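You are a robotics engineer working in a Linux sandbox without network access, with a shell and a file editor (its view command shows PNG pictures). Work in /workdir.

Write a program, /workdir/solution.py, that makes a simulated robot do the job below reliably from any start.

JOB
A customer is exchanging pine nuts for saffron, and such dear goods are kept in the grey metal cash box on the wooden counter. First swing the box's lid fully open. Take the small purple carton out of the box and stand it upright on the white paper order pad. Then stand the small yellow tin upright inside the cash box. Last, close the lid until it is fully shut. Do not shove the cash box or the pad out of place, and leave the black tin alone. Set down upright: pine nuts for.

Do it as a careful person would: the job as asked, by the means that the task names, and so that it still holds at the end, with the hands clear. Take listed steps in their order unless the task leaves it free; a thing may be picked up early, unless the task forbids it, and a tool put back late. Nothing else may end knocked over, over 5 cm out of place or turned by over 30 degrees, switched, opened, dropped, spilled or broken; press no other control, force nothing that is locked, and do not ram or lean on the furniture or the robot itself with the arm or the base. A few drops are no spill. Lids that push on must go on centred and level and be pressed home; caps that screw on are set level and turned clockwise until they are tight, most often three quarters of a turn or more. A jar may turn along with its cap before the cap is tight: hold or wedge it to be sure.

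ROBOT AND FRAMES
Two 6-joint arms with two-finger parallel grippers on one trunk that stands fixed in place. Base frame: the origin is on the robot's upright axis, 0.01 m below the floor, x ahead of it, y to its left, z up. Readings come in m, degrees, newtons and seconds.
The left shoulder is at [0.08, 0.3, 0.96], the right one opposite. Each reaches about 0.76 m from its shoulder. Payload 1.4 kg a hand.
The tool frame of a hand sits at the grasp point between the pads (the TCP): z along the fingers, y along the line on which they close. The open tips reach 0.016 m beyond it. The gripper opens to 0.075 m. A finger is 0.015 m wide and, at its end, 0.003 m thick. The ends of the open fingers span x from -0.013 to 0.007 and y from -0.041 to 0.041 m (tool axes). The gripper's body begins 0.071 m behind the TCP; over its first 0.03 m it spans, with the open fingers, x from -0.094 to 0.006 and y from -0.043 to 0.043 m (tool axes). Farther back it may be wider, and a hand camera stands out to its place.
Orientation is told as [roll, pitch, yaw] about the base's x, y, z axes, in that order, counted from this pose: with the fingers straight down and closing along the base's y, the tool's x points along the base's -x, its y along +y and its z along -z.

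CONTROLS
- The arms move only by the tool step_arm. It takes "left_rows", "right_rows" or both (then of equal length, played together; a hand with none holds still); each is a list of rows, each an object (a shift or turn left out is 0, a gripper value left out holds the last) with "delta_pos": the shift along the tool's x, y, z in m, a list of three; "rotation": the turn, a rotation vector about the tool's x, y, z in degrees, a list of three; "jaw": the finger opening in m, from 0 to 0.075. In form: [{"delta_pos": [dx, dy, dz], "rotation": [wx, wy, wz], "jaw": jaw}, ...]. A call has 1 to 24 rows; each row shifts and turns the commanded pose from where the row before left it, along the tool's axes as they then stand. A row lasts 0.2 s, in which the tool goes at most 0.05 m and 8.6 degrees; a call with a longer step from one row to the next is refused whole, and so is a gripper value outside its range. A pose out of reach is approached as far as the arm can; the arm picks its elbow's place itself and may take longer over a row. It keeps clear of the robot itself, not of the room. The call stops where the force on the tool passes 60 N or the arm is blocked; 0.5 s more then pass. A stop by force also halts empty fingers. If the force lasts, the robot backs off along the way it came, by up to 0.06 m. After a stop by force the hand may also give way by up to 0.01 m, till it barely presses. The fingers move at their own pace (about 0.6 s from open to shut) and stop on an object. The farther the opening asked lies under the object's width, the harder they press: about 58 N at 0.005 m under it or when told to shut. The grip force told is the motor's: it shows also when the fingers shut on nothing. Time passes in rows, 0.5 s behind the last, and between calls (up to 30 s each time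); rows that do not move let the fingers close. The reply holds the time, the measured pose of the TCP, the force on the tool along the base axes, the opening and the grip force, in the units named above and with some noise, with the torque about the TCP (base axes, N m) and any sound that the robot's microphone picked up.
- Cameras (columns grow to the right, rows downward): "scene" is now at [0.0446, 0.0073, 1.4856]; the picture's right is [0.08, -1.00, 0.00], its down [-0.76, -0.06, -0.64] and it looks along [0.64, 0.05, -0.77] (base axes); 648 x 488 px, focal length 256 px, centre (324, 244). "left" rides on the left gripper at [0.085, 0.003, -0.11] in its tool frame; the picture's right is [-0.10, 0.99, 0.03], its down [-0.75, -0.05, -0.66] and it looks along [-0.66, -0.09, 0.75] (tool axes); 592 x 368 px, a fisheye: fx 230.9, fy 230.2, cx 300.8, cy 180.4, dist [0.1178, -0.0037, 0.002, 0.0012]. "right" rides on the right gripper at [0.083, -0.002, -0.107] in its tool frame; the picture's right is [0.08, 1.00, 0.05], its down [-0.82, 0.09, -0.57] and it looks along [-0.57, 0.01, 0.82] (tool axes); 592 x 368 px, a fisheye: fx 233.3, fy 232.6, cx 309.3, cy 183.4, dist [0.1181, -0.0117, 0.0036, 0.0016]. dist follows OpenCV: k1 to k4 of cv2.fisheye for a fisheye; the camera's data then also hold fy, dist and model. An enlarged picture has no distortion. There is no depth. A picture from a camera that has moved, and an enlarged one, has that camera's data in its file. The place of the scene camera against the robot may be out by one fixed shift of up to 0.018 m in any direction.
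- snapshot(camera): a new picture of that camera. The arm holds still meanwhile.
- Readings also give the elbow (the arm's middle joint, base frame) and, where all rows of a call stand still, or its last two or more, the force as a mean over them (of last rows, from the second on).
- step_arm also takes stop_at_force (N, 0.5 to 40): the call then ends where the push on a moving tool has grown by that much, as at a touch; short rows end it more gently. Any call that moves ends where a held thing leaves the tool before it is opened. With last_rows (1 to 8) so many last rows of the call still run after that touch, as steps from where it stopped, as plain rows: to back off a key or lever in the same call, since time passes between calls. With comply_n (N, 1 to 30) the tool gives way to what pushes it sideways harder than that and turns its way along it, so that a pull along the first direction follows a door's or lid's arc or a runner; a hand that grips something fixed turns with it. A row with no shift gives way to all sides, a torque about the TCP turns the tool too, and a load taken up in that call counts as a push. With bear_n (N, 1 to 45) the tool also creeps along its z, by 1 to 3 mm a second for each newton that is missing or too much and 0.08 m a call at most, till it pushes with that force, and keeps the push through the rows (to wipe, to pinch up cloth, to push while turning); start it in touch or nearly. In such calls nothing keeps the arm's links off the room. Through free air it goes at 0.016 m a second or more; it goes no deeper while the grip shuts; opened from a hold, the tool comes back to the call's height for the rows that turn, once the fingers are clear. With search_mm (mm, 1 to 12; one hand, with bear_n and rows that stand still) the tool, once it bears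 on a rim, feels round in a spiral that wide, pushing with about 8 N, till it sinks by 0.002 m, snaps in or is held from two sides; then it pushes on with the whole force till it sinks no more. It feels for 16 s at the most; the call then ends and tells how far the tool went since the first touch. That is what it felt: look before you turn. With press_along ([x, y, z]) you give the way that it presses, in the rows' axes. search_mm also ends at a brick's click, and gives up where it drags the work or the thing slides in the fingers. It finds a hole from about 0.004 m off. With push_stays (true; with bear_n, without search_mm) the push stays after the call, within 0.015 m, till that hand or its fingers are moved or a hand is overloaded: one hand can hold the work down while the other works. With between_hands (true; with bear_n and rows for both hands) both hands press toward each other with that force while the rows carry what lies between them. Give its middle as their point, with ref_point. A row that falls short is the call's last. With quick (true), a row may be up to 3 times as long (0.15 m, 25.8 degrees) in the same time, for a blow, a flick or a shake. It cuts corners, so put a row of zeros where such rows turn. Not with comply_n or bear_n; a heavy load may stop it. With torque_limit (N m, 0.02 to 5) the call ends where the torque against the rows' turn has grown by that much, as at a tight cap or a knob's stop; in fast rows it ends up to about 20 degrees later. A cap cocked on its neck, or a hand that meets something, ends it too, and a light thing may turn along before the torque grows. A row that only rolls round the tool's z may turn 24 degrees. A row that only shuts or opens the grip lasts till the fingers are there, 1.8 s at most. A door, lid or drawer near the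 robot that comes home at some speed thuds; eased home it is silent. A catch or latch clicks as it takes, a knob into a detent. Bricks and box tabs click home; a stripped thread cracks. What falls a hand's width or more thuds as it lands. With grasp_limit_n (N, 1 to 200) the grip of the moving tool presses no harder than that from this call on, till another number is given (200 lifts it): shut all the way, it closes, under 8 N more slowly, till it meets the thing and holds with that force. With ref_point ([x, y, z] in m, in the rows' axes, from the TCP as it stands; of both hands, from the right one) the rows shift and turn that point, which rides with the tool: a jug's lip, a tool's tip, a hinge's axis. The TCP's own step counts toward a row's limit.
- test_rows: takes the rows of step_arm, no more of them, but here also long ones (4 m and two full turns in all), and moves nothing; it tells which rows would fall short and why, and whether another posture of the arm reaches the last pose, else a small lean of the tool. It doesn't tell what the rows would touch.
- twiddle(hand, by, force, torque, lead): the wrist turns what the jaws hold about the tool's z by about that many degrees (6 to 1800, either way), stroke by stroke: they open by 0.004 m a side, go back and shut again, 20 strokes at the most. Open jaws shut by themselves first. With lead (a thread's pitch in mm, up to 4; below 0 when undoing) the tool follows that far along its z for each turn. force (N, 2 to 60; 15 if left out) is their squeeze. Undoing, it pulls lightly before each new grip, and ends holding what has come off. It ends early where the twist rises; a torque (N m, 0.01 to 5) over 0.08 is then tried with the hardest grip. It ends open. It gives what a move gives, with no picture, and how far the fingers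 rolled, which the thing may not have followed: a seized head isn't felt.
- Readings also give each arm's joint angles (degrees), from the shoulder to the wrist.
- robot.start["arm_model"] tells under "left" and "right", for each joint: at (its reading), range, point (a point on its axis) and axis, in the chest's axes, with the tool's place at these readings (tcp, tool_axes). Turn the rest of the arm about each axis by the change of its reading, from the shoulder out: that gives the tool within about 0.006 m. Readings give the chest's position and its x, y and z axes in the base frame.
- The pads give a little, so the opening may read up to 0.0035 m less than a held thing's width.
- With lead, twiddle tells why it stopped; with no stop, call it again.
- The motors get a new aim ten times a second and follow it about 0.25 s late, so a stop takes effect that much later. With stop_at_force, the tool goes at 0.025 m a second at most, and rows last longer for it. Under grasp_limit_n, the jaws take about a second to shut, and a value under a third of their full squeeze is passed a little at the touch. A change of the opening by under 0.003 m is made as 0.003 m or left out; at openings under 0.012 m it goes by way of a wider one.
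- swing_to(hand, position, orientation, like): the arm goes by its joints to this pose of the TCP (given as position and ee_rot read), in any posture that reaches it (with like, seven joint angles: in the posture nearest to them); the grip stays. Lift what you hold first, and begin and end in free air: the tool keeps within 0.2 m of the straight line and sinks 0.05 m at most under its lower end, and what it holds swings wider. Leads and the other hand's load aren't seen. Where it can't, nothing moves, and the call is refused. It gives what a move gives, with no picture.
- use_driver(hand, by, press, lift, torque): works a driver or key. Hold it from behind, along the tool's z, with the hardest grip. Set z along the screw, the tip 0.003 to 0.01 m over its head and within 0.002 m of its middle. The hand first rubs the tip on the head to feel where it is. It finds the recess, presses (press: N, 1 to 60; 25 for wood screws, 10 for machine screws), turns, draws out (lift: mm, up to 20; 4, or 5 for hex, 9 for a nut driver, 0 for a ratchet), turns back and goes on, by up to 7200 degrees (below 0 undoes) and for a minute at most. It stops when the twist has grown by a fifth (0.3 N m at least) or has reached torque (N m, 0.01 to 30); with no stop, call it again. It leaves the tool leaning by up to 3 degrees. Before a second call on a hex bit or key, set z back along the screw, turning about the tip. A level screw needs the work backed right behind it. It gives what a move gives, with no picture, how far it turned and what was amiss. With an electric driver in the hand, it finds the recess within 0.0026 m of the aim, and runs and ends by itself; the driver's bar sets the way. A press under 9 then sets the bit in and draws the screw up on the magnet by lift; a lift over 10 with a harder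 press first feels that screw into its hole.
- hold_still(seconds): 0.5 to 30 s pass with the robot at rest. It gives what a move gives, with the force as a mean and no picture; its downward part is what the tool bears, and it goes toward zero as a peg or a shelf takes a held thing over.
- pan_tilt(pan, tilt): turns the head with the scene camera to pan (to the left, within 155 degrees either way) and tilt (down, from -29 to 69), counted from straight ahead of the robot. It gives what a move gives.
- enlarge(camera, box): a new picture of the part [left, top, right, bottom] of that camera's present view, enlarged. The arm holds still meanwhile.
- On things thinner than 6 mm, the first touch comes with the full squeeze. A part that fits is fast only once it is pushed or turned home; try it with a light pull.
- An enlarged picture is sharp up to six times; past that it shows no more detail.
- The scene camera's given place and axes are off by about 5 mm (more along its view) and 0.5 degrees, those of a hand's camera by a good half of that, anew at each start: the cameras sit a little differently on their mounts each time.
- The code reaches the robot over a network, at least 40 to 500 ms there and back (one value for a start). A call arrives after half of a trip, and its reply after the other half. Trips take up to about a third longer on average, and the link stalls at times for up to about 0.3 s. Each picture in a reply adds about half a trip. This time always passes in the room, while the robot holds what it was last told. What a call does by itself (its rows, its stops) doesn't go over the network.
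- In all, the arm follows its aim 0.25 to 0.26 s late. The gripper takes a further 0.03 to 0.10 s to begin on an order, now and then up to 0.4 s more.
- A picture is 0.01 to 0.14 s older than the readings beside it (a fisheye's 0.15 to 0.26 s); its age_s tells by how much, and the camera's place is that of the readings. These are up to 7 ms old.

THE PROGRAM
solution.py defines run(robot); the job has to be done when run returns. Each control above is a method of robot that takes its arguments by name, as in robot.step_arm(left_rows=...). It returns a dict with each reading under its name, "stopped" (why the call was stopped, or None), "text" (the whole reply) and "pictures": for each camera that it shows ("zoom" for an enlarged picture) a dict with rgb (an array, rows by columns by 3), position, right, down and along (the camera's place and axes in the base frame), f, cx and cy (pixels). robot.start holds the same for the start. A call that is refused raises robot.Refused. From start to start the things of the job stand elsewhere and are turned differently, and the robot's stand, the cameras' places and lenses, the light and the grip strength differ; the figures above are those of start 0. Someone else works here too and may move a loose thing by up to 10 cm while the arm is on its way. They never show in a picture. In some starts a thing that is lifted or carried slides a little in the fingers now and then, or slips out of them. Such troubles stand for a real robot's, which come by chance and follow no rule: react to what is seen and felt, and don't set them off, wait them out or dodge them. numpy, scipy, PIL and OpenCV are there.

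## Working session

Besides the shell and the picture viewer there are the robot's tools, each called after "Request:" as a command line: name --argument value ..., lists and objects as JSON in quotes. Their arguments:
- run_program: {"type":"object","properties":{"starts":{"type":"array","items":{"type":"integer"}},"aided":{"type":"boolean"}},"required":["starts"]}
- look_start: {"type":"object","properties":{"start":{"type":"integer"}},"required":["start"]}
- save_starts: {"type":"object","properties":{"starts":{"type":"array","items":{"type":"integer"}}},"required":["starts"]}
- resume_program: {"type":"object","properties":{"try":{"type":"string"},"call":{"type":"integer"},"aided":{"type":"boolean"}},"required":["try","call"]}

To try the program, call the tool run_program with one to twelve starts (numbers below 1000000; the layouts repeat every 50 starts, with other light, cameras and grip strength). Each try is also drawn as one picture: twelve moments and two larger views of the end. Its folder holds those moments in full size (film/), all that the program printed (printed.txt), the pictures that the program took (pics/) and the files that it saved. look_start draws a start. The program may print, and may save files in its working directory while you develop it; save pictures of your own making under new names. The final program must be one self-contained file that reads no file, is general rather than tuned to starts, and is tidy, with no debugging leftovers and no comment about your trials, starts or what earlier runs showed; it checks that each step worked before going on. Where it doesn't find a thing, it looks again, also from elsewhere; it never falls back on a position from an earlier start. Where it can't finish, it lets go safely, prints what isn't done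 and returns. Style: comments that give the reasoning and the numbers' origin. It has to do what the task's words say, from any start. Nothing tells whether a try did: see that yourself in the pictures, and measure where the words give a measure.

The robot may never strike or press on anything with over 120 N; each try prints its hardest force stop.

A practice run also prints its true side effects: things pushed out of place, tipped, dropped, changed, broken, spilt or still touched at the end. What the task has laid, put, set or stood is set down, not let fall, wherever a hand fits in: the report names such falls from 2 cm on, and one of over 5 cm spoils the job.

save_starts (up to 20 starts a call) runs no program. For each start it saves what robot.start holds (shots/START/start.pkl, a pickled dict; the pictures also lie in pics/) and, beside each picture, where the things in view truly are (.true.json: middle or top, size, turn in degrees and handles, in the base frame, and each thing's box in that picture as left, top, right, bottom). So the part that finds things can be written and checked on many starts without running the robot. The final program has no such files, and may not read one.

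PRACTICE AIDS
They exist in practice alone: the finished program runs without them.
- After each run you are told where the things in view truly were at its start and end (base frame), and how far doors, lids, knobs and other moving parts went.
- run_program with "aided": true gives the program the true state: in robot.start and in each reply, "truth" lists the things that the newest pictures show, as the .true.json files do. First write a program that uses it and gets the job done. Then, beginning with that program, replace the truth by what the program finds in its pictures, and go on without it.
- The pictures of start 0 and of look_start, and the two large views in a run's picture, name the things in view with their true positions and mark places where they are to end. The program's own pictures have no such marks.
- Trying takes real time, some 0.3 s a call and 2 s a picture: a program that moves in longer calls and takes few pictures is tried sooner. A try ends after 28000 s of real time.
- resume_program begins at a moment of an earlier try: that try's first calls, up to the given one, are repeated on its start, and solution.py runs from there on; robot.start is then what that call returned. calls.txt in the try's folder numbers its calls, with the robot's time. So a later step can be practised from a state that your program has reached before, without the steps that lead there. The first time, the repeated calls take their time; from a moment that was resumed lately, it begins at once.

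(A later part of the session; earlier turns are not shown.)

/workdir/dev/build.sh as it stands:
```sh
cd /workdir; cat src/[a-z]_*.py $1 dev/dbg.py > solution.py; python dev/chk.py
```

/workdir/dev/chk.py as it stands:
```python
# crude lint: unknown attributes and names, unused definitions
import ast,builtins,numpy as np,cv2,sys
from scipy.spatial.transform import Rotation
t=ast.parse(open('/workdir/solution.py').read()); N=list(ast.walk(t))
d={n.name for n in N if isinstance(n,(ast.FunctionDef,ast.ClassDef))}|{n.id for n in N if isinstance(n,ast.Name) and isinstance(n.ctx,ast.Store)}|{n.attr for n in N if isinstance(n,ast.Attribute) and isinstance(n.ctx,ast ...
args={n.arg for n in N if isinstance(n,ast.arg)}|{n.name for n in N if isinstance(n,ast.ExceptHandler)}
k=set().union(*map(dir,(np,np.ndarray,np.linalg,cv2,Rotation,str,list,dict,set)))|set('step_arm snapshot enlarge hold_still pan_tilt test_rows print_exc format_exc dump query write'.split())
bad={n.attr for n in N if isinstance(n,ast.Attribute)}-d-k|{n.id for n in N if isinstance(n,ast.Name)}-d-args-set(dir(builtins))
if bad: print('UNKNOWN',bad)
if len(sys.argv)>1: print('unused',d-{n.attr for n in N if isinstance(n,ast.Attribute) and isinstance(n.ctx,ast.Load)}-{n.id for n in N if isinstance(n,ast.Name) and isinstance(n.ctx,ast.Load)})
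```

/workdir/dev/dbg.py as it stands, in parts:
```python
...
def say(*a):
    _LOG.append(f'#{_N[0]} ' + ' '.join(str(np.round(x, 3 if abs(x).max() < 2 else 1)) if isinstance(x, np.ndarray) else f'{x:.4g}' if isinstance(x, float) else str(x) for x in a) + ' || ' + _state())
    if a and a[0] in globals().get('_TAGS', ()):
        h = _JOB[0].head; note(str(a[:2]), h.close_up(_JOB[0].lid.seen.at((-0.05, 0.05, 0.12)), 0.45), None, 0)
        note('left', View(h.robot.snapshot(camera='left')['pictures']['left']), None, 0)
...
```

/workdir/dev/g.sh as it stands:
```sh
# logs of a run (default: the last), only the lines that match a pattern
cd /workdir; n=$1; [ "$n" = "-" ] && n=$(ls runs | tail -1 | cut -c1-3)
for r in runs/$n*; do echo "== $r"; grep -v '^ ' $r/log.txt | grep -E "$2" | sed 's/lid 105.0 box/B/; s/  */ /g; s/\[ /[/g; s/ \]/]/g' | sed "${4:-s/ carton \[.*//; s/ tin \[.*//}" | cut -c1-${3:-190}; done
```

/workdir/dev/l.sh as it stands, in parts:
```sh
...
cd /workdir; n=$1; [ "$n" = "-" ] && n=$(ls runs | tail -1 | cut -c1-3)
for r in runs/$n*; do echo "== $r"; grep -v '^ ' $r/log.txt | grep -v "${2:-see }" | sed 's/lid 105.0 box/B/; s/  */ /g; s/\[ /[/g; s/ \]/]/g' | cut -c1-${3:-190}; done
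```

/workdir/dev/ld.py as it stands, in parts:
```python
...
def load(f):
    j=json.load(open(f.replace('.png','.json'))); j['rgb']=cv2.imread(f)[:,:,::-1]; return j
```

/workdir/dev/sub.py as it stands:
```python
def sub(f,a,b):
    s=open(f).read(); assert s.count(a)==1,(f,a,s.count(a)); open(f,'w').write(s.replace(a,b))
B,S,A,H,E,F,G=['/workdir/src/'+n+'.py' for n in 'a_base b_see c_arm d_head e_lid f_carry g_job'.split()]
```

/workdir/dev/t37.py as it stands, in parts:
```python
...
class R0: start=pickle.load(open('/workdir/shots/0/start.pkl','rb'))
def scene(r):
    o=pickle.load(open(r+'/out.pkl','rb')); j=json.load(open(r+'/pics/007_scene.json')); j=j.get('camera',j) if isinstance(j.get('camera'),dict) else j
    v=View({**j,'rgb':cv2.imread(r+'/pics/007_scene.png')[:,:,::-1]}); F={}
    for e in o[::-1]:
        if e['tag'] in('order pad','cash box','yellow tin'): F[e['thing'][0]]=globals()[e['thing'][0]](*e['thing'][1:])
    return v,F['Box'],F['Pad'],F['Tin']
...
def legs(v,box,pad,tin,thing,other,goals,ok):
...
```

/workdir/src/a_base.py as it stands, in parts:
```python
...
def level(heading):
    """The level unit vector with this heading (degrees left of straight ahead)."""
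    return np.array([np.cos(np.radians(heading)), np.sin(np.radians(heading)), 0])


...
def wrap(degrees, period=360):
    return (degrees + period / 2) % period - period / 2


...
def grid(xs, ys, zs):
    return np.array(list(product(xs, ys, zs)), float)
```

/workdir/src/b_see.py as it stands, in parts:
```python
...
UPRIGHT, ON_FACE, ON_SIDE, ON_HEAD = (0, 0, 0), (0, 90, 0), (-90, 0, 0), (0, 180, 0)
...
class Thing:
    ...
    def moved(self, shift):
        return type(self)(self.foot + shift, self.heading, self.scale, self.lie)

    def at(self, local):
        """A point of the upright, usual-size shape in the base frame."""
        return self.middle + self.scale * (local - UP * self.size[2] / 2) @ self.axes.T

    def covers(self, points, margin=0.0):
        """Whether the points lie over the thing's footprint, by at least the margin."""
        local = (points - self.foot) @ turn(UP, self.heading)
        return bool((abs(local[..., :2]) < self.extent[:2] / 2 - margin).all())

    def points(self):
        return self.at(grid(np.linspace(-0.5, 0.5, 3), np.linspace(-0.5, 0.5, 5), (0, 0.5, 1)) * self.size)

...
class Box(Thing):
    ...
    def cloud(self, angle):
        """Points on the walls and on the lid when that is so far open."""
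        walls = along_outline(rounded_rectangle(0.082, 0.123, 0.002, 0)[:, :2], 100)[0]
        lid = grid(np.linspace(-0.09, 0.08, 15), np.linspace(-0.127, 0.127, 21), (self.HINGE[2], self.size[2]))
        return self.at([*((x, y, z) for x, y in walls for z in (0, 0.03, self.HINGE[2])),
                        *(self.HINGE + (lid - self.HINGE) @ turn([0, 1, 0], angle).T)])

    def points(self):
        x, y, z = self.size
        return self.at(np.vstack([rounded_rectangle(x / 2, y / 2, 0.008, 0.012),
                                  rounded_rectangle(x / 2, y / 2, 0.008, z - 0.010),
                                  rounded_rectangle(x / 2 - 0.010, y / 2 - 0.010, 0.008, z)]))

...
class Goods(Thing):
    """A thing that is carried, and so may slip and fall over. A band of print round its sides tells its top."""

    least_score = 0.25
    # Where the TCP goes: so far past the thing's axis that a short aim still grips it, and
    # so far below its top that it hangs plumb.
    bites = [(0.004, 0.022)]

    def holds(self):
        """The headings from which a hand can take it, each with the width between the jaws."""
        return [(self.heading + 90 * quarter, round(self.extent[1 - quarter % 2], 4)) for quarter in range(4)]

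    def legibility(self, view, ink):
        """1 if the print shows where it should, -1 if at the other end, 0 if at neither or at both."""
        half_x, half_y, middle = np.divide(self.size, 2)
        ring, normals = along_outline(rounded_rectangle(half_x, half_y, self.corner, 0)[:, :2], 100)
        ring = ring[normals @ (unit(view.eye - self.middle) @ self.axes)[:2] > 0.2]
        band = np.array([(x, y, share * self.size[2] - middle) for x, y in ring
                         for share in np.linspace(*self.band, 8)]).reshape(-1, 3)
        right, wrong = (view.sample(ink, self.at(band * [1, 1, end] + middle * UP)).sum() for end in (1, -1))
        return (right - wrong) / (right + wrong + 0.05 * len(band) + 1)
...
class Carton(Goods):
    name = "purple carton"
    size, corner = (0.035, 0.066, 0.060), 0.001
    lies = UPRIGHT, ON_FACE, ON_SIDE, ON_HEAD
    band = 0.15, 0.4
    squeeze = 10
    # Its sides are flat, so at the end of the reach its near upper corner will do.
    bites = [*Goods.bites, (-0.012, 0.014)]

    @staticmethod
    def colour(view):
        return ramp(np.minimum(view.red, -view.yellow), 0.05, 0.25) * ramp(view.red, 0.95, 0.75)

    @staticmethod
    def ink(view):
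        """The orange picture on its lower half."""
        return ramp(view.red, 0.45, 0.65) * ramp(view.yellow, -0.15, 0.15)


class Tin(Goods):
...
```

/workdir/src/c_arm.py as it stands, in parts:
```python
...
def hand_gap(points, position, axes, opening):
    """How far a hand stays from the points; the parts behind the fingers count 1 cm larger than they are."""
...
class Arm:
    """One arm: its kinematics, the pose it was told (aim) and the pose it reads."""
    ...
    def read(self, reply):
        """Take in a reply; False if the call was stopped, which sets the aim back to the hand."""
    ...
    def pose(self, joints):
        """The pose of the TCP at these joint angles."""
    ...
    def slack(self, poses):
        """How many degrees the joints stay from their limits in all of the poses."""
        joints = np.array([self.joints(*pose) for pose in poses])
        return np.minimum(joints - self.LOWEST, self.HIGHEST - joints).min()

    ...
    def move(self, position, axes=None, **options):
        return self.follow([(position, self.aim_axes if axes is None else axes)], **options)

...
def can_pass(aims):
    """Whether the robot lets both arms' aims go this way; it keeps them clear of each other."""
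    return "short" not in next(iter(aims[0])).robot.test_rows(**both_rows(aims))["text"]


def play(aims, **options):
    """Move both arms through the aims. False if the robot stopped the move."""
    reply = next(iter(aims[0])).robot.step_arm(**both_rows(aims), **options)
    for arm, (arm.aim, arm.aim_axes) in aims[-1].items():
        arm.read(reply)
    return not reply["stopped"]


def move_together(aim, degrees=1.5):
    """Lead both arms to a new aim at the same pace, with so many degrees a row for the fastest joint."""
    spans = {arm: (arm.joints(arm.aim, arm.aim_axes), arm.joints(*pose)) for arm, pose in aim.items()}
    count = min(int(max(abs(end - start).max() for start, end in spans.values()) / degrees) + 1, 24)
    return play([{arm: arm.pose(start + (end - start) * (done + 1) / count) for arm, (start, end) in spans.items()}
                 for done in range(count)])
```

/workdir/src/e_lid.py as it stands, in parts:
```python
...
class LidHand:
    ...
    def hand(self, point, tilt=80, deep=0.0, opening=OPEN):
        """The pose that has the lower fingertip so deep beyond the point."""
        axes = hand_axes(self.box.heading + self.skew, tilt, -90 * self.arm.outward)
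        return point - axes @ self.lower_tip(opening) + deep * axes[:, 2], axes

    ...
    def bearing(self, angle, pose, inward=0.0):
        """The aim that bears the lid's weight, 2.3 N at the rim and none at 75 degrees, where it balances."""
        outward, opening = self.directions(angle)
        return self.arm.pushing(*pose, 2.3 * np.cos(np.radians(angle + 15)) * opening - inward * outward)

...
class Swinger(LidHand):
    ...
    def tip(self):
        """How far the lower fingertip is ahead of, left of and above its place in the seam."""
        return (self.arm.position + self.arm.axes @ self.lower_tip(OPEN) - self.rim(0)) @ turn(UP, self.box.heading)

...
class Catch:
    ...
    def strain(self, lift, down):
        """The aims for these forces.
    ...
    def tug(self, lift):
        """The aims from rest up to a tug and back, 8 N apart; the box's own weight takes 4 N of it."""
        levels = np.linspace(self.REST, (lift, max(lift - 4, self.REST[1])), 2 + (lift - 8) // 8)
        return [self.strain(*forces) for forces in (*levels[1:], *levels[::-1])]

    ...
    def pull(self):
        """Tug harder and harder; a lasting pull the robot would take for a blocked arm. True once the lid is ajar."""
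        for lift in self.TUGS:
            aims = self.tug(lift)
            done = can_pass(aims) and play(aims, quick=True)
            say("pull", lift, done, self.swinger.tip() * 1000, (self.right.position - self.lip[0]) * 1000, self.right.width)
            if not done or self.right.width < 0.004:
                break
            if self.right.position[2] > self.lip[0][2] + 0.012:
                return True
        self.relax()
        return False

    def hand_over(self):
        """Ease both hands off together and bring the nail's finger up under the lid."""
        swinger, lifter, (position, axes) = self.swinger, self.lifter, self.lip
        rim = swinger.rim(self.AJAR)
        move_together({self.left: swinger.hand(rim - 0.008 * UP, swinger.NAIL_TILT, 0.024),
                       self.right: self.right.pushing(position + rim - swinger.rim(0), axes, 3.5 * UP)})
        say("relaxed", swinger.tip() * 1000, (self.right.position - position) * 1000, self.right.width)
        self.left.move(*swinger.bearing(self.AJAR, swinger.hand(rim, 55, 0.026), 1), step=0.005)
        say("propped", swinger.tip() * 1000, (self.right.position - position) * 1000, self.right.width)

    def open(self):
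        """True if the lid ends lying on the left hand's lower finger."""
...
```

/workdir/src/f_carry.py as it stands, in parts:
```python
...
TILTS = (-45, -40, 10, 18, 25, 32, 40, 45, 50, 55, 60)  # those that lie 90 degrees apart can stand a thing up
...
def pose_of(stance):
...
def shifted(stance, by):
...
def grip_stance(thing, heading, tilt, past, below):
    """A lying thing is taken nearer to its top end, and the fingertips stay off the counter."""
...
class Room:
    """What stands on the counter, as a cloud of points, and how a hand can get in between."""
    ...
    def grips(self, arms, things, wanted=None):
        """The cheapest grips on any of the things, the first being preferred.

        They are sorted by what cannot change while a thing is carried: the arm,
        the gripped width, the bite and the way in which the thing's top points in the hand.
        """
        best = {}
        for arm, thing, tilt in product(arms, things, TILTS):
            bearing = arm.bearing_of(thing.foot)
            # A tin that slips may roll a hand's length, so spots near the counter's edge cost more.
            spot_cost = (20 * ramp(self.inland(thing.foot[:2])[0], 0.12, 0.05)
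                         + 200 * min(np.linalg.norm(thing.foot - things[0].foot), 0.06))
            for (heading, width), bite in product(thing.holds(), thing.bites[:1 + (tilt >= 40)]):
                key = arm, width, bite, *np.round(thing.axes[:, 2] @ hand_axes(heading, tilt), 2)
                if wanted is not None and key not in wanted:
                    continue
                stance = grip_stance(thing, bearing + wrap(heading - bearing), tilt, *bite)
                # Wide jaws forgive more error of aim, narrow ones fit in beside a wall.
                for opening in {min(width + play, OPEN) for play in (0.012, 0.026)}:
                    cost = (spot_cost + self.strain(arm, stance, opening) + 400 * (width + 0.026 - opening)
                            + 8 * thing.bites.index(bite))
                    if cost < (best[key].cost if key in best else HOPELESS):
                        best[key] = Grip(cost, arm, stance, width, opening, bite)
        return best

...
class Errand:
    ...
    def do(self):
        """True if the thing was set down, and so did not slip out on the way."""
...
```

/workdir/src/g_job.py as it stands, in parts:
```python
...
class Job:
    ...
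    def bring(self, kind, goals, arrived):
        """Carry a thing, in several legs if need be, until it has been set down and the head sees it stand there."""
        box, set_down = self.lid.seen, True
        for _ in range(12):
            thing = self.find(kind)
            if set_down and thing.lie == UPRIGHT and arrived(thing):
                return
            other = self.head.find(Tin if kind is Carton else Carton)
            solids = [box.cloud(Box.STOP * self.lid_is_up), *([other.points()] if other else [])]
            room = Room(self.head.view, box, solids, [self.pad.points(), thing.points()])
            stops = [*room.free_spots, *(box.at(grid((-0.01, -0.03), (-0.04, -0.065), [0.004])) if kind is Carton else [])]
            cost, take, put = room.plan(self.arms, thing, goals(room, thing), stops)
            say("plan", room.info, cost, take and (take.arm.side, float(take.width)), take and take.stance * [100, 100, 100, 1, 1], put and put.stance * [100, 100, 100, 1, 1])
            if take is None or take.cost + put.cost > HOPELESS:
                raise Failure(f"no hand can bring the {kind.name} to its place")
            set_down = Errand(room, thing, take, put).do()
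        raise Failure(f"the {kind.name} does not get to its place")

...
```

```bash
cd /workdir; grep -v '^ ' runs/095_start122/log.txt | sed 's/  */ /g; s/\[ /[/g; s/ \]/]/g; s/lid 105.0 box/B/' | tail -32 | cut -c1-230; sed -n '164,167p' runs/095_start116/calls.txt | cut -c1-400; ls runs/095_start122 runs/095_start122/film
```

```text
#250 go 19 1.419 || B 14,-2 y-2 t0
#254 see purple carton [0.648 -0.233 0.9] 1.168 1.005 score 0.9 || B 14,-2 y-2 t0
#257 see yellow tin [0.478 -0.069 0.9] 1.157e-07 0.9817 score 0.8667 || B 14,-2 y-2 t0
#258 see purple carton [0.648 -0.233 0.9] 1.204 1.006 score 0.9 || B 14,-2 y-2 t0
#258 plan direct 16 15.64 ('left', 0.0452) [48.1 -7.1 93.6 -30. 40.] [56.6 9.7 94. -0. 40.] || B 14,-2 y-2 t0
#258 go 25 0.25 || B 14,-2 y-2 t0
#262 see hand [0.496 -0.095 0.913] 1.157e-07 0.9812 score 0.9 || B 14,-2 y-2 t0
#262 sight [14.4 -26.6 13.1] 2.193e-11 0.8379 0.9 || B 14,-2 y-2 t0
#262 offset [18.1 -25.9 13.1] || B 14,-2 y-2 t0
#262 go 25 0.25 || B 14,-2 y-2 t0
#267 see yellow tin [0.478 -0.069 0.9] 9.076e-05 0.9799 score 0.875 || B 14,-2 y-2 t0
#268 see purple carton [0.648 -0.233 0.9] 1.188 1.006 score 0.9083 || B 14,-2 y-2 t0
#268 plan direct 16 15.65 ('left', 0.0451) [48.1 -7.1 93.6 -30. 40.] [56.6 9.7 94. -0. 40.] || B 14,-2 y-2 t0
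#268 go 25 0.25 || B 14,-2 y-2 t0
#272 see hand [0.495 -0.095 0.914] 9.075e-05 0.9794 score 0.9167 || B 14,-2 y-2 t0
#272 sight [13.5 -26.4 14.] -4.542e-09 0.8374 0.9167 || B 14,-2 y-2 t0
#272 offset [17.2 -25.7 14.] || B 14,-2 y-2 t0
#275 see hand [0.504 -0.094 0.911] 9.18e-05 0.9797 score 0.8917 || B 14,-2 y-2 t0
#275 sight [9.3 0.5 -2.6] 1.045e-06 0.8339 0.8917 || B 14,-2 y-2 t0
#288 lowered [2. 0.2 5.7 2.5 4.2 3.3 6. -3.9 -12.4 -10. -9.9] || B 14,-2 y-2 t0
#288 down [0.577 -0.583 0.723] || B 14,-2 y-2 t0
#290 see down [0.504 -0.094 0.911] 9.076e-05 0.9799 score 0 || B 14,-2 y-2 t0
#291 gripped 0.0402 0.0451 || B 14,-2 y-2 t0 tin [0.493, -0.074, 0.927] t0 y71
#292 holding 0.0402 || B 14,-2 y-2 t0 tin [0.452, -0.05, 1.009] t1 y71
#292 go 8 0.08 || B 14,-2 y-2 t0
#293 !! stopped in row 8 (left hand): the held thing left the tool; the commanded pose is now the measured one [] || B 14,-2 y-2 t0 tin [0.62, 0.054, 0.924] t90 y101
#293 holding 0.02 || B 14,-2 y-2 t0
#293 go 19 0.19 || B 14,-2 y-2 t0
#297 see yellow tin [0.608 0.06 0.9] 11.01 0.9658 (0, 90, 0) score 0.9083 || B 14,-2 y-2 t0
#298 see purple carton [0.648 -0.233 0.9] 1.194 1.006 score 0.9 || B 14,-2 y-2 t0
#298 plan direct inf inf None None None || B 14,-2 y-2 t0
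#305 end || B 14,-2 y-2 t0
164 173.4 s step_arm
165 175.9 s step_arm
166 177.1 s step_arm
167 178.0 s step_arm
runs/095_start122:
calls.txt
film
film.png
log.txt
out.pkl
pics
printed.txt
solution.py

runs/095_start122/film:
00_0s.png
01_15s.png
02_69s.png
03_91s.png
04_114s.png
05_160s.png
06_199s.png
07_268s.png
08_300s.png
09_357s.png
10_443s.png
11_476s.png
```

View /workdir/runs/095_start122/film/11_476s.png

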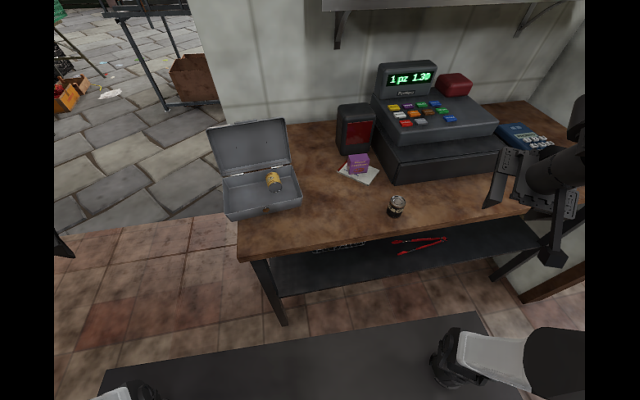

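```bash
cd /workdir; cat dev/t37.py; python - <<'E'
import pickle
o=pickle.load(open('runs/095_start122/out.pkl','rb'))
t=o[-1]['truth']
for k,v in t.items(): print(k,{a:b for a,b in v.items() if a not in('box','name')})
E
```

```text
from see import *
import glob,time
say=lambda *a:None
exec(open('/workdir/src/c_arm.py').read()+open('/workdir/src/f_carry.py').read())
class R0: start=pickle.load(open('/workdir/shots/0/start.pkl','rb'))
def scene(r):
    o=pickle.load(open(r+'/out.pkl','rb')); j=json.load(open(r+'/pics/007_scene.json')); j=j.get('camera',j) if isinstance(j.get('camera'),dict) else j
    v=View({**j,'rgb':cv2.imread(r+'/pics/007_scene.png')[:,:,::-1]}); F={}
    for e in o[::-1]:
        if e['tag'] in('order pad','cash box','yellow tin'): F[e['thing'][0]]=globals()[e['thing'][0]](*e['thing'][1:])
    return v,F['Box'],F['Pad'],F['Tin']
def after(thing,take,put):
    A=hand_axes(*put.stance[3:])@hand_axes(*take.stance[3:]).T@thing.axes; top=A[:,2]
    lie=UPRIGHT if top[2]>.9 else ON_HEAD if top[2]<-.9 else ON_SIDE if abs(A[2,1])>.9 and type(thing) is Carton else ON_FACE
    h=heading_of(A[:,0]) if abs(top[2])>.9 else heading_of(top)-90*(lie==ON_SIDE)
    return type(thing)([*(put.stance[:2]-0.004*level(put.stance[3])[:2]+rng.normal(0,.004,2)),COUNTER],h+rng.normal(0,2),thing.scale,lie)
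rng=np.random.default_rng(0)
def legs(v,box,pad,tin,thing,other,goals,ok):
    out=[]; arms=[Arm(R0,'left'),Arm(R0,'right')]
    for _ in range(6):
        if thing.lie==UPRIGHT and ok(thing): break
        t0=time.time(); room=Room(v,box,[box.cloud(105),other.points()],[pad.points(),thing.points(),tin.points()])
        stops=[*room.free_spots,*(box.at(grid((-0.01, -0.03), (-0.04, -0.065), [0.004])) if type(thing) is Carton else [])]
        c,take,put=room.plan(arms,thing,goals,stops)
        if take is None or take.cost+put.cost>150: out.append(f'FAIL {c:.0f}'); break
        thing=after(thing,take,put); out.append(f"{take.arm.side[0]}{take.cost+put.cost:.0f}/{c:.0f} t{take.stance[4]:.0f}>{put.stance[4]:.0f} ({thing.foot[0]*100:.0f},{thing.foot[1]*100:.0f}) {time.time()-t0:.0f}s")
    return ' | '.join(out)
def one(r):
    v,box,pad,tin=scene(r); box=box.moved(0.01*level(box.heading)); c=Carton(box.at((-0.021,0,0)),box.heading,0.96); n=-level(heading_of(pad.foot-[.06,-.3,0]))
    G=[pad.foot+pad.height*UP+b*n for b in(0,.01,.02)],lambda t:pad.covers(t.foot,.018); H=box.at(grid((-0.005,-0.025),(0,-0.03,-0.06),[0.004])),lambda t:box.covers(t.foot,.015)
    if sys.argv[2]=='up': return r[-2:]+' '+legs(v,box,pad,tin,c,tin,*G)
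    g=np.random.default_rng(int(r[-2:])+int(sys.argv[2])); out=[]
    for K,lie in((Tin,ON_FACE),(Tin,ON_FACE),(Carton,[ON_FACE,ON_FACE,ON_SIDE,ON_HEAD][g.integers(4)])):
        a,b=(tin.foot,box.foot) if K is Tin else (c.foot,pad.foot); other=Carton(pad.foot,0) if K is Tin else tin
        while 1:
            t=K(a+(b-a)*g.random()+[*g.normal(0,.02,2),0],g.uniform(-180,180),0.96,lie)
            if (box.covers(t.points(),0.006) or not any(box.covers(p,-0.006) for p in t.points())) and np.linalg.norm(t.foot-other.foot)>0.07: break
        out.append(f"{r[-2:]} {K.__name__} {lie} ({t.foot[0]*100:.0f},{t.foot[1]*100:.0f}) h{t.heading:.0f} {'IN' if box.covers(t.foot) else ''}: "+legs(v,box,pad,tin,t,other,*(H if K is Tin else G)))
    return '\n'.join(out)
if __name__=='__main__':
    from multiprocessing import Pool
    for l in Pool(2).imap(one,sorted(glob.glob('/workdir/runs/'+sys.argv[1]+'*'))): print(l,flush=True)
cash box lid {'centre': [0.699, 0.109, 1.023], 'handles': [[0.705, 0.11, 1.103]], 'moves': 'turns', 'axis': [-0.15, 0.99, 0.0], 'pivot': [0.658, 0.103, 0.949], 'now': 105.0, 'shut_open': [0.0, 105.0]}
saffron carton {'centre': [0.656, -0.241, 0.937], 'size': [0.068, 0.036, 0.062], 'yaw': 92.0, 'tilt': 0, 'foot_top_z': [0.906, 0.968]}
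order pad {'centre': [0.657, -0.248, 0.902], 'size': [0.127, 0.09, 0.008], 'yaw': -132.0, 'tilt': 0, 'foot_top_z': [0.898, 0.906]}
pine nut tin {'centre': [0.62, 0.054, 0.924], 'size': [0.045, 0.045, 0.058], 'yaw': 101.0, 'tilt': 90, 'foot_top_z': [0.894, 0.955]}
pepper tin {'centre': [0.459, -0.312, 0.927], 'size': [0.045, 0.045, 0.058], 'yaw': 49.0, 'tilt': 0, 'foot_top_z': [0.898, 0.956]}
cash box {'centre': [0.579, 0.09, 0.923], 'size': [0.233, 0.157, 0.049], 'yaw': -81.0, 'tilt': 0, 'foot_top_z': [0.898, 0.948]}
cash register void key {'centre': [0.686, -0.391, 1.067], 'handles': [[0.686, -0.391, 1.071]], 'moves': 'slides', 'axis': [0.0, 0.0, -1.0], 'now': -0.0, 'shut_open': [0.0, 0.004]}
cash register drawer release key {'centre': [0.689, -0.443, 1.067], 'handles': [[0.689, -0.443, 1.071]], 'moves': 'slides', 'axis': [0.0, 0.0, -1.0], 'now': -0.0, 'shut_open': [0.0, 0.004]}
cash register total key {'centre': [0.694, -0.547, 1.067], 'handles': [[0.694, -0.547, 1.071]], 'moves': 'slides', 'axis': [0.0, 0.0, -1.0], 'now': -0.0, 'shut_open': [0.0, 0.004]}
_b0 {'centre': [0.565, 0.092, 0.923], 'size': [0.233, 0.157, 0.049], 'yaw': -79.0, 'tilt': 0, 'foot_top_z': [0.898, 0.948]}Traceback (most recent call last):
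  File "<stdin>", line 4, in <module>
AttributeError: 'tuple' object has no attribute 'items'
```

```bash
cd /workdir/dev; cat see.py | head -30; cat > t44.py <<'E'
from t37 import *
r='/workdir/runs/095_start122'
v,box,pad,tin=scene(r); box=box.moved([0.014,-0.002,0])
t=Tin([0.608,0.06,0.9],11,0.966,ON_FACE); other=Carton([0.648,-0.233,0.9],1)
arms=[Arm(R0,'left'),Arm(R0,'right')]; arms[0].offset=np.array([0.026,-0.025,0.011])
room=Room(v,box,[box.cloud(105),other.points()],[pad.points(),t.points(),tin.points()])
print(box.foot,box.heading,len(room.free_spots))
for k,g in room.grips(arms,[t]).items(): print(g.arm.side,round(g.cost),g.stance,g.opening)
a=arms[0]
for tilt in TILTS:
    s=grip_stance(t,11,tilt,*t.bites[0]); own=shifted(s,a.offset)
    print(tilt,a.slack([pose_of(own)]),hand_gap(room.points,*pose_of(s),0.06),room.strain(a,s,0.06))
E
python t44.py
```

```text
import sys,pickle,json; sys.path.insert(0,'/workdir/dev')
from lay import layout
from mont import mont
exec(open('/workdir/src/a_base.py').read()+open('/workdir/src/b_see.py').read())
np.set_printoptions(precision=2,suppress=True,linewidth=220)
def true_things(T):
    o={}
    for n,K,d in(('cash box',Box,90),('order pad',Pad,90),('pine nut tin',Tin,0),('saffron carton',Carton,90)):
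        if n in T:
            t=T[n]; o[K]=K([*t['centre'][:2],t['foot_top_z'][0]],wrap(t['yaw']+d,180),sum(t['size'])/sum(K.size) if K is not Box else t['size'][0]/0.254)
    return o
def draw(view,things,im=None,col=(0,255,0),k=1,pts=None):
    if im is None: im=cv2.resize((255*(view.picture['rgb'][:,:,::-1]/255.)**0.75).astype(np.uint8),None,fx=k,fy=k,interpolation=cv2.INTER_CUBIC)
    for t in things:
        if t is None: continue
        s=Screen(view.eye,t.middle); P=s.solid(along_outline(t.outline(s),200)[0]); uv=(np.array(view.pixels(P)).T+0.5)*k-0.5
        cv2.polylines(im,[np.int32(np.clip(uv,-9999,9999)*16)],True,col,1,cv2.LINE_AA,4)
    if pts is not None:
        for p in (np.array(view.pixels(pts)).T+0.5)*k-0.5: cv2.circle(im,tuple(np.int32(p*16)),16,(0,0,255),-1,cv2.LINE_AA,4)
    return im
def true_box(L): return Box([*(L['H']-0.0855*L['k']*L['u'])[:2],L['zt']],L['az'],L['k'])

LIES=[]
def say_lie(*a): LIES.append(a)
[0.56 0.09 0.9 ] 10.983450105645876 21
-45 -397.6538966909399 -0.03727325515150315 inf
-40 -386.68067587805575 -0.042654425145170274 inf
10 -169.99775080097245 -0.05052728012880051 inf
18 -136.53118584426878 -0.03668802508148776 inf
25 -107.65811609082863 -0.02393128126409913 inf
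32 -79.46570463302369 -0.005913942716418347 inf
40 -48.434511006952626 0.0073261824504345825 inf
45 -29.862405660923724 0.007148711737931794 inf
50 -12.056806308531705 0.004129641450622546 inf
55 17.58540141066119 -0.0005507388907285277 inf
60 31.756042498261117 -0.004314387757121818 inf
```

```bash
cd /workdir; cp -r src old/src_095; python - <<'E'
exec(open('dev/sub.py').read())
sub(S,'''    least_score = 0.25
    # Where the TCP goes: so far past the thing's axis that a short aim still grips it, and
    # so far below its top that it hangs plumb.
    bites = [(0.004, 0.022)]

''','''    least_score = 0.25

    def bites(self):
        """Where the TCP may go: how far past the thing's middle, and how far below its top.

        With the first a short aim still grips it and it hangs plumb; others are for the end of the reach.
        """
        return [(0.004, 0.022)]

''')
sub(S,'''    # Its sides are flat, so at the end of the reach its near upper corner will do.
    bites = [*Goods.bites, (-0.012, 0.014)]
''','''
    def bites(self):
        """Its sides are flat, so its near upper corner will do."""
        return [*super().bites(), (-0.012, 0.014)]
''')
sub(S,'''    def holds(self):
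        if self.lie == ON_FACE:''','''    def bites(self):
        return [*super().bites(), *([(-0.016, 0.022)] if self.lie == ON_FACE else [])]

    def holds(self):
        if self.lie == ON_FACE:''')
sub(F,"thing.bites[:1 + (tilt >= 40)]","thing.bites()[:1 + (tilt >= 40)]")
sub(F,"thing.bites.index(bite)","thing.bites().index(bite)")
E
cd dev; cat > t44.py <<'E'
from t37 import *
def one(r):
    v,box,pad,tin=scene(r); box=box.moved(0.012*level(box.heading)); other=Carton(pad.foot,0)
    H=box.at(grid((-0.005,-0.025),(0,-0.03,-0.06),[0.004])),lambda t:box.covers(t.foot,.015)
    g=np.random.default_rng(int(r[-2:])+int(sys.argv[2])); out=[]
    for k in range(2):
        while 1:
            loc=[g.uniform(-.06,.06),g.uniform(-.1,.06),0]
            t=Tin(box.at(loc),g.uniform(-180,180),0.96,ON_FACE)
            if box.covers(t.points(),0.005) and (k or loc[0]>0.035): break
        out.append(f"{r[-3:]} box {box.foot[0]:.2f} loc ({loc[0]*100:.0f},{loc[1]*100:.0f}) h{wrap(t.heading-box.heading):.0f}: "+legs(v,box,pad,tin,t,other,*H))
    return '\n'.join(out)
if __name__=='__main__':
    from multiprocessing import Pool
    for l in Pool(2).imap(one,sorted(glob.glob('/workdir/runs/'+sys.argv[1]+'*'))): print(l,flush=True)
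E
timeout 550 python t44.py '09[45]' 1
```

```text
103 box 0.51 loc (4,-7) h133: r51/100 t45>18 (47,-18) 31s | r29/29 t-40>50 (51,12) 12s
103 box 0.51 loc (1,4) h-9: l14/70 t32>32 (44,-5) 20s | r45/45 t-40>50 (50,12) 39s
104 box 0.67 loc (4,3) h6: l77/168 t50>50 (51,4) 13s | r73/73 t50>-40 (51,-29) 29s | r26/64 t40>40 (55,-4) 6s | l16/16 t50>50 (66,16) 2s
104 box 0.67 loc (-1,6) h143: l90/90 t50>-40 (50,20) 14s | l32/32 t50>50 (66,16) 2s
107 box 0.58 loc (4,-2) h155: l71/71 t50>-40 (44,6) 27s | l27/27 t45>45 (58,2) 3s
107 box 0.58 loc (4,6) h-65: r54/107 t50>40 (49,-16) 30s | r40/40 t-40>50 (57,2) 15s
113 box 0.55 loc (4,-4) h56: l74/155 t40>40 (37,14) 30s | l47/47 t-45>45 (55,10) 47s
113 box 0.55 loc (4,0) h-0: l43/108 t45>45 (44,-5) 38s | r45/45 t-40>50 (54,9) 76s
116 box 0.55 loc (4,-7) h28: FAIL inf
116 box 0.55 loc (-2,-7) h-34: r42/109 t25>25 (43,-20) 12s | r59/59 t-40>50 (54,-2) 16s
117 box 0.59 loc (4,-8) h-118: l76/126 t50>40 (46,-7) 47s | l33/33 t-45>45 (59,8) 22s
117 box 0.59 loc (3,-8) h-174: r108/108 t50>-40 (48,-7) 42s | l21/21 t50>50 (59,9) 4s
118 box 0.62 loc (4,-2) h64: l52/130 t50>40 (46,11) 30s | l46/46 t-45>45 (61,8) 57s
118 box 0.62 loc (-1,4) h127: l85/85 t45>-45 (47,9) 36s | l23/23 t45>45 (61,8) 3s
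119 box 0.57 loc (4,3) h168: l67/67 t45>-45 (56,4) 30s
119 box 0.57 loc (1,-1) h-146: r75/75 t50>-40 (43,-4) 34s | l17/17 t40>40 (56,11) 4s
116 box 0.55 loc (4,-7) h28: FAIL inf
116 box 0.55 loc (-2,-7) h-34: r40/107 t25>25 (44,-20) 17s | r54/54 t-40>50 (54,-2) 18s
```

```bash
cd /workdir/dev; cat > t45.py <<'E'
from t37 import *
r='/workdir/runs/095_start116'
v,box,pad,tin=scene(r); box=box.moved(0.012*level(box.heading))
t=Tin(box.at((0.04,-0.07,0)),box.heading+28,0.96,ON_FACE); other=Carton(pad.foot,0)
arms=[Arm(R0,'left'),Arm(R0,'right')]
room=Room(v,box,[box.cloud(105),other.points()],[pad.points(),t.points(),tin.points()])
print(box.foot,box.heading,len(room.free_spots),t.foot)
for k,g in room.grips(arms,[t]).items(): print(g.arm.side,round(g.cost),g.stance,g.opening)
for a in arms:
  for h in (t.heading,t.heading-90):
   for tilt in TILTS[4:]:
    s=grip_stance(t,h,tilt,*t.bites()[0]); own=shifted(s,a.offset)
    print(a.side,round(h),tilt,round(a.slack([pose_of(own)])),round(1000*hand_gap(room.points,*pose_of(s),0.06)),round(1000*hand_gap(box.cloud(105),*pose_of(s),0.06)),room.strain(a,s,0.06))
E
python t45.py
```

```text
[ 0.55 -0.02  0.9 ] -7.29097666772984 7 [ 0.58 -0.09  0.9 ]
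right 94 [ 0.59 -0.09  0.92 20.71 32.  ] 0.0562
right 40 [ 0.59 -0.09  0.92 20.71 40.  ] 0.0562
right 54 [ 0.57 -0.1   0.92 20.71 40.  ] 0.0562
right 41 [ 0.59 -0.09  0.92 20.71 45.  ] 0.0702
right 65 [ 0.57 -0.1   0.92 20.71 45.  ] 0.0702
right 45 [ 0.59 -0.09  0.92 20.71 50.  ] 0.0562
right 68 [ 0.57 -0.1   0.92 20.71 50.  ] 0.0562
left 21 25 -140 -29 -29 inf
left 21 32 -121 -18 -18 inf
left 21 40 -100 -5 -5 inf
left 21 45 -86 -4 -4 inf
left 21 50 -73 -6 -6 inf
left 21 55 -60 -8 -8 inf
left 21 60 -47 -12 -12 inf
left -69 25 -118 -26 -26 inf
left -69 32 -89 -20 -20 inf
left -69 40 -56 -12 -12 inf
left -69 45 -37 -9 -9 inf
left -69 50 -19 -6 -6 inf
left -69 55 9 -5 -5 inf
left -69 60 27 -5 -5 inf
right 21 25 -15 -29 -29 inf
right 21 32 26 -18 -18 91.27970267963585
right 21 40 47 -5 -5 40.21140465872678
right 21 45 57 -4 -4 38.298010482453165
right 21 50 65 -6 -6 44.72487467666847
right 21 55 68 -8 -8 inf
right 21 60 70 -12 -12 inf
right -69 25 -79 -26 -26 inf
right -69 32 -82 -20 -20 inf
right -69 40 -85 -12 -12 inf
right -69 45 -88 -9 -9 inf
right -69 50 -92 -6 -6 inf
right -69 55 -96 -5 -5 inf
right -69 60 -102 -5 -5 inf
```

```bash
cd /workdir; grep -rhi "short" runs/*/printed.txt runs/*/log.txt | sort | uniq -c | sort -rn | cut -c1-420 | head -8; cat dev/x_test.py | head -30; sh dev/g.sh 09[245] 'pull [0-9]+ |relaxed|propped|lifter gone' 150 | grep -B1 -A2 relaxed | grep -v '^--' | cut -c1-120 | head -50
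```

```text
      1 right hand would fall short: row 8, 9, 10, 11 (row 8: the arm would meet the other arm; short by 0.007 m and 1.0 degrees; another posture of the arm reaches the last pose) || lid -0.0 box 0,0 y0 t0 carton [0.472, 0.125, 0.934] t0 y89 tin [0.432, -0.126, 0.931] t0 y-48
      1 right hand would fall short: row 7, 8, 9, 10, 11 (row 7: the arm would meet the other arm; short by 0.004 m and 1.0 degrees; another posture of the arm reaches the last pose) || lid -0.0 box 0,0 y0 t0
      1 #71 TEST left hand would fall short: row 5 (row 5: the arm would meet the other arm; short by 0.004 m and 1.0 degrees; another posture of the arm reaches the last pose) || lid -0.0 box 22,-42 y8 t0
      1 #7 14 -10 -13 left hand would fall short: row 11, 12 (row 11: the arm would meet the other arm; short by 0.015 m and 3.0 degrees; another posture of the arm reaches the last pose)
      1 #5 15 2 -1 left hand would fall short: row 11, 12 (row 11: the arm would meet the other arm; short by 0.009 m and 2.0 degrees; another posture of the arm reaches the last pose)
      1 #125 TEST left hand would fall short: row 2 (row 2: the arm would meet the other arm; short by 0.003 m and 1.0 degrees; no clear posture reaches the last pose from here; it does with the tool turned by [-15.0, 2.0, -3.0] degrees about the base axes) || lid 0.0 box 4,-1 y0 t1
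      1 #122 TEST left hand would fall short: row 1, 2, 4, 7 (row 1: the arm would meet the other arm; short by 0.014 m and 4.0 degrees; another posture of the arm reaches the last pose) right hand would fall short: row 1, 2 (row 1: the arm would meet the other arm; short by 0.008 m and 2.0 degrees; another posture o || lid 0.1 box 7,0 y-2 t1
      1 #120 TEST left hand would fall short: row 1, 2 (row 1: the arm would meet the other arm; short by 0.018 m and 5.0 degrees; another posture of the arm reaches the last pose) right hand would fall short: row 1 (row 1: the arm would meet the other arm; short by 0.02 m and 4.0 degrees; another posture of the arm  || lid 0.1 box 7,0 y-2 t1
def run(robot):
    job=Job(robot); job.right.park(); job.left.park(); res=[]
    for n in (0,2,11,15,30,31,44,45,47):
        out=[]
        for Catch.APART,Catch.SPARE in ((0,0.02),(3,0.02),(5,0.02),(5,0.03)):
            c=Catch(Swinger(job.left,None,BOXES[n]),Lifter(job.right,None,BOXES[n])); c.spread(6); out.append(c.lifter.skew)
        res.append((n,out))
    print(res)
#110 pull 12 True [1.8 9.2 -6.6] [-1.1 1.3 14.8] 0.0082 || lid 3.9 box 5,2 y-1 t0
#111 relaxed [10.5 -0.3 5.5] [2.9 -0.7 29.8] 0.008 || lid 8.3 box 5,2 y-1 t0
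#112 propped [15.1 -2.6 9.9] [2.9 -0.7 29.8] 0.008 || lid 8.4 box 5,2 y-1 t0
#119 lifter gone [15.1 -2.6 9.9] || lid 9.0 box 5,2 y-1 t0
#136 pull 12 True [-6.4 8.2 0.2] [-0.2 0.8 16.3] 0.0073 || lid 5.7 box 12,1 y0 t0
#137 relaxed [-1.6 -0.7 3.6] [4.2 -1.7 28.8] 0.0074 || lid 9.9 box 12,1 y0 t0
#138 propped [7.5 -5.2 7.4] [4.2 -1.7 28.8] 0.0074 || lid 10.8 box 13,1 y0 t0
#145 lifter gone [7.5 -5.2 7.4] || lid 12.3 box 13,1 y0 t0
#107 pull 12 True [3.7 12.4 -8.1] [-1.2 2.4 19.2] 0.0081 || lid 4.7 box 6,2 y-1 t0
#108 relaxed [11.3 3.4 7.3] [5.1 0.2 29.8] 0.0081 || lid 8.1 box 8,2 y-2 t0
#109 propped [15.4 1.4 11.6] [5.1 0.2 29.8] 0.0081 || lid 8.1 box 8,2 y-2 t0
#115 lifter gone [15.4 1.4 11.6] || lid 8.5 box 9,1 y-2 t0
#115 pull 16 True [6.3 11.1 -10.1] [1.4 2.6 25.3] 0.0086 || lid 8.3 box 6,1 y-2 t0
#116 relaxed [13. 1.2 6.4] [3.4 -0.7 29.7] 0.0078 || lid 9.1 box 6,1 y-2 t0
#117 propped [17.5 -1.4 12.2] [3.4 -0.7 29.7] 0.0078 || lid 9.4 box 8,0 y-2 t0
#125 lifter gone [17.5 -1.4 12.2] || lid 9.7 box 9,0 y-2 t0
#148 pull 12 True [4. 11.6 -3.] [0.7 0.7 28.7] 0.0074 || lid 9.9 box 9,2 y-3 t0
#149 relaxed [16.8 -5.1 15.4] [5.5 1.5 38.2] 0.0074 || lid 12.7 box 11,2 y-3 t0
#150 propped [24.6 -8.1 17.8] [5.5 1.5 38.2] 0.0074 || lid 12.8 box 11,2 y-3 t0
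#156 lifter gone [24.6 -8.1 17.8] || lid 12.9 box 11,2 y-3 t0
#111 pull 12 True [7. 12.6 -10.6] [0. 0.4 15.] 0.0084 || lid 4.9 box 5,2 y-1 t0
#112 relaxed [13.5 -0.5 9.2] [2.9 -0.6 32.2] 0.0084 || lid 9.8 box 5,2 y-1 t0
#113 propped [16. -2.4 14.1] [2.9 -0.6 32.2] 0.0084 || lid 9.9 box 5,2 y-1 t0
#119 lifter gone [16. -2.4 14.1] || lid 10.1 box 5,2 y-1 t0
#105 pull 16 True [12.4 12.8 -13.4] [-1.8 2.6 14.9] 0.0082 || lid 3.9 box 7,1 y-2 t0
#106 relaxed [14.7 -0.5 13.8] [2.7 -1.1 32.4] 0.0084 || lid 9.2 box 7,1 y-2 t0
#107 propped [15.1 -4.4 19.4] [2.7 -1.1 32.4] 0.0084 || lid 9.1 box 7,0 y-2 t0
#114 lifter gone [15.1 -4.4 19.4] || lid 9.0 box 8,0 y-2 t0
#155 pull 12 True [-1.5 9.7 -3.] [-0.7 1.9 21.6] 0.0075 || lid 6.5 box 8,-2 y-2 t0
#156 relaxed [10.5 -1. 8.4] [5.5 -4.7 28.3] 0.0072 || lid 8.6 box 11,-8 y-3 t0
#157 propped [18.6 -4.4 12.9] [5.5 -4.7 28.3] 0.0072 || lid 8.7 box 13,-12 y-4 t0
#163 lifter gone [18.6 -4.4 12.9] || lid 9.2 box 14,-13 y-4 t0
#108 pull 12 True [-3.5 9.1 -0.6] [-0.1 1.1 18.] 0.0074 || lid 7.0 box 7,1 y0 t0
#109 relaxed [3.7 0.8 1.2] [4.5 -1.5 30.5] 0.0075 || lid 11.0 box 7,1 y0 t0
#110 propped [11.7 -2.6 7.4] [4.5 -1.5 30.5] 0.0075 || lid 12.0 box 7,1 y0 t0
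#117 lifter gone [11.7 -2.6 7.4] || lid 14.4 box 8,1 y0 t0
#107 pull 12 True [3. 11.6 -7.8] [-1.5 2.2 22.9] 0.0081 || lid 6.2 box 5,2 y-1 t0
#108 relaxed [11.5 1.7 10.3] [5.2 0.3 33.9] 0.0081 || lid 9.5 box 7,2 y-2 t0
#109 propped [15.7 -0.4 15.] [5.2 0.3 33.9] 0.0081 || lid 9.5 box 7,2 y-2 t0
#115 lifter gone [15.7 -0.4 15.] || lid 9.7 box 7,2 y-2 t0
#151 pull 12 True [10.8 10.7 -2.5] [1.4 1.1 29.7] 0.0074 || lid 10.0 box 18,2 y-4 t0
#152 relaxed [17.4 -5.2 16.5] [5.1 0.4 38.5] 0.0074 || lid 12.4 box 18,2 y-4 t0
#153 propped [27.2 -9.4 21.3] [5.1 0.4 38.5] 0.0074 || lid 12.4 box 18,2 y-4 t0
#159 lifter gone [27.2 -9.4 21.3] || lid 12.5 box 18,2 y-4 t0
#110 pull 12 True [8.9 11.8 -7.6] [2.4 -0.4 26.9] 0.0076 || lid 8.9 box 7,3 y-1 t0
#111 relaxed [15.3 0.1 8.8] [3.8 0.2 33.] 0.0075 || lid 10.6 box 7,3 y-1 t0
#112 propped [18.6 -1.6 14.1] [3.8 0.2 33.] 0.0075 || lid 10.8 box 7,3 y-1 t0
#118 lifter gone [18.6 -1.6 14.1] || lid 11.2 box 8,3 y-1 t0
#120 pull 16 True [5.1 11.9 -7.] [1.6 1.8 23.8] 0.0087 || lid 7.4 box 5,1 y-1 t0
#121 relaxed [10.9 0.3 9.9] [4.2 -1.5 27.9] 0.0078 || lid 8.3 box 6,1 y-2 t0
```

```bash
cd /workdir; python - <<'E'
exec(open('dev/sub.py').read())
sub(A,'''    """Lead both arms to a new aim at the same pace, with so many degrees a row for the fastest joint."""
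''','''    """Lead both arms to a new aim at the same pace, with so many degrees a row for the fastest joint.

    If the aims would meet on the way, the shoulders bow apart by some degrees. False if even that does not help.
    """
''')
sub(A,'''    return play([{arm: arm.pose(start + (end - start) * (done + 1) / count) for arm, (start, end) in spans.items()}
                 for done in range(count)])
''','''    for bow in np.outer(range(4), np.eye(6)[0]):
        aims = [{arm: arm.pose(start + (end - start) * share + arm.outward * bow * np.sin(np.pi * share))
                 for arm, (start, end) in spans.items()} for share in np.arange(1, count + 1) / count]
        if can_pass(aims):
            return play(aims)
        say("!! bow", bow[0])
    return False
''')
sub(E,'''            aims = self.tug(lift)
            done = can_pass(aims) and play(aims, quick=True)
            say("pull", lift, done, self.swinger.tip() * 1000, (self.right.position - self.lip[0]) * 1000, self.right.width)
            if not done or self.right.width < 0.004:
                break
            if self.right.position[2] > self.lip[0][2] + 0.012:
                return True
''','''            aims, seated = self.tug(lift), self.swinger.tip()
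            held = can_pass(aims) and play(aims, quick=True) and self.right.width > 0.004
            say("pull", lift, held, self.swinger.tip() * 1000, (self.right.position - self.lip[0]) * 1000, self.right.width)
            if not held:
                # The lid's jump may tear the lip from the fingers, but then the nail has run in under it.
                ahead, _, up = self.swinger.tip() - seated
                if ahead > 0.012 and up > -0.012:
                    return True
                break
            if self.right.position[2] > self.lip[0][2] + 0.012:
                return True
''')
sub(E,'''        self.left.move(*swinger.bearing(self.AJAR, swinger.hand(rim, 55, 0.026), 1), step=0.005)
''','''        # A flatter finger bears the lid better, if the right hand's camera leaves room for that.
        for tilt in (55, swinger.NAIL_TILT):
            if move_together({self.left: swinger.bearing(self.AJAR, swinger.hand(rim, tilt, 0.026), 1)}, 3):
                break
''')
sub(G,'''            stops = [*room.free_spots, *(box.at(grid((-0.01, -0.03), (-0.04, -0.065), [0.004])) if kind is Carton else [])]
''','''            floor = box.at(grid((-0.01, -0.03), (-0.04, -0.065), [0.004]))
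            stops = [*room.free_spots, *(floor if self.lid_is_up else [])]
''')
E
sh dev/build.sh
```

```text
UNKNOWN {'_JOB'}
```

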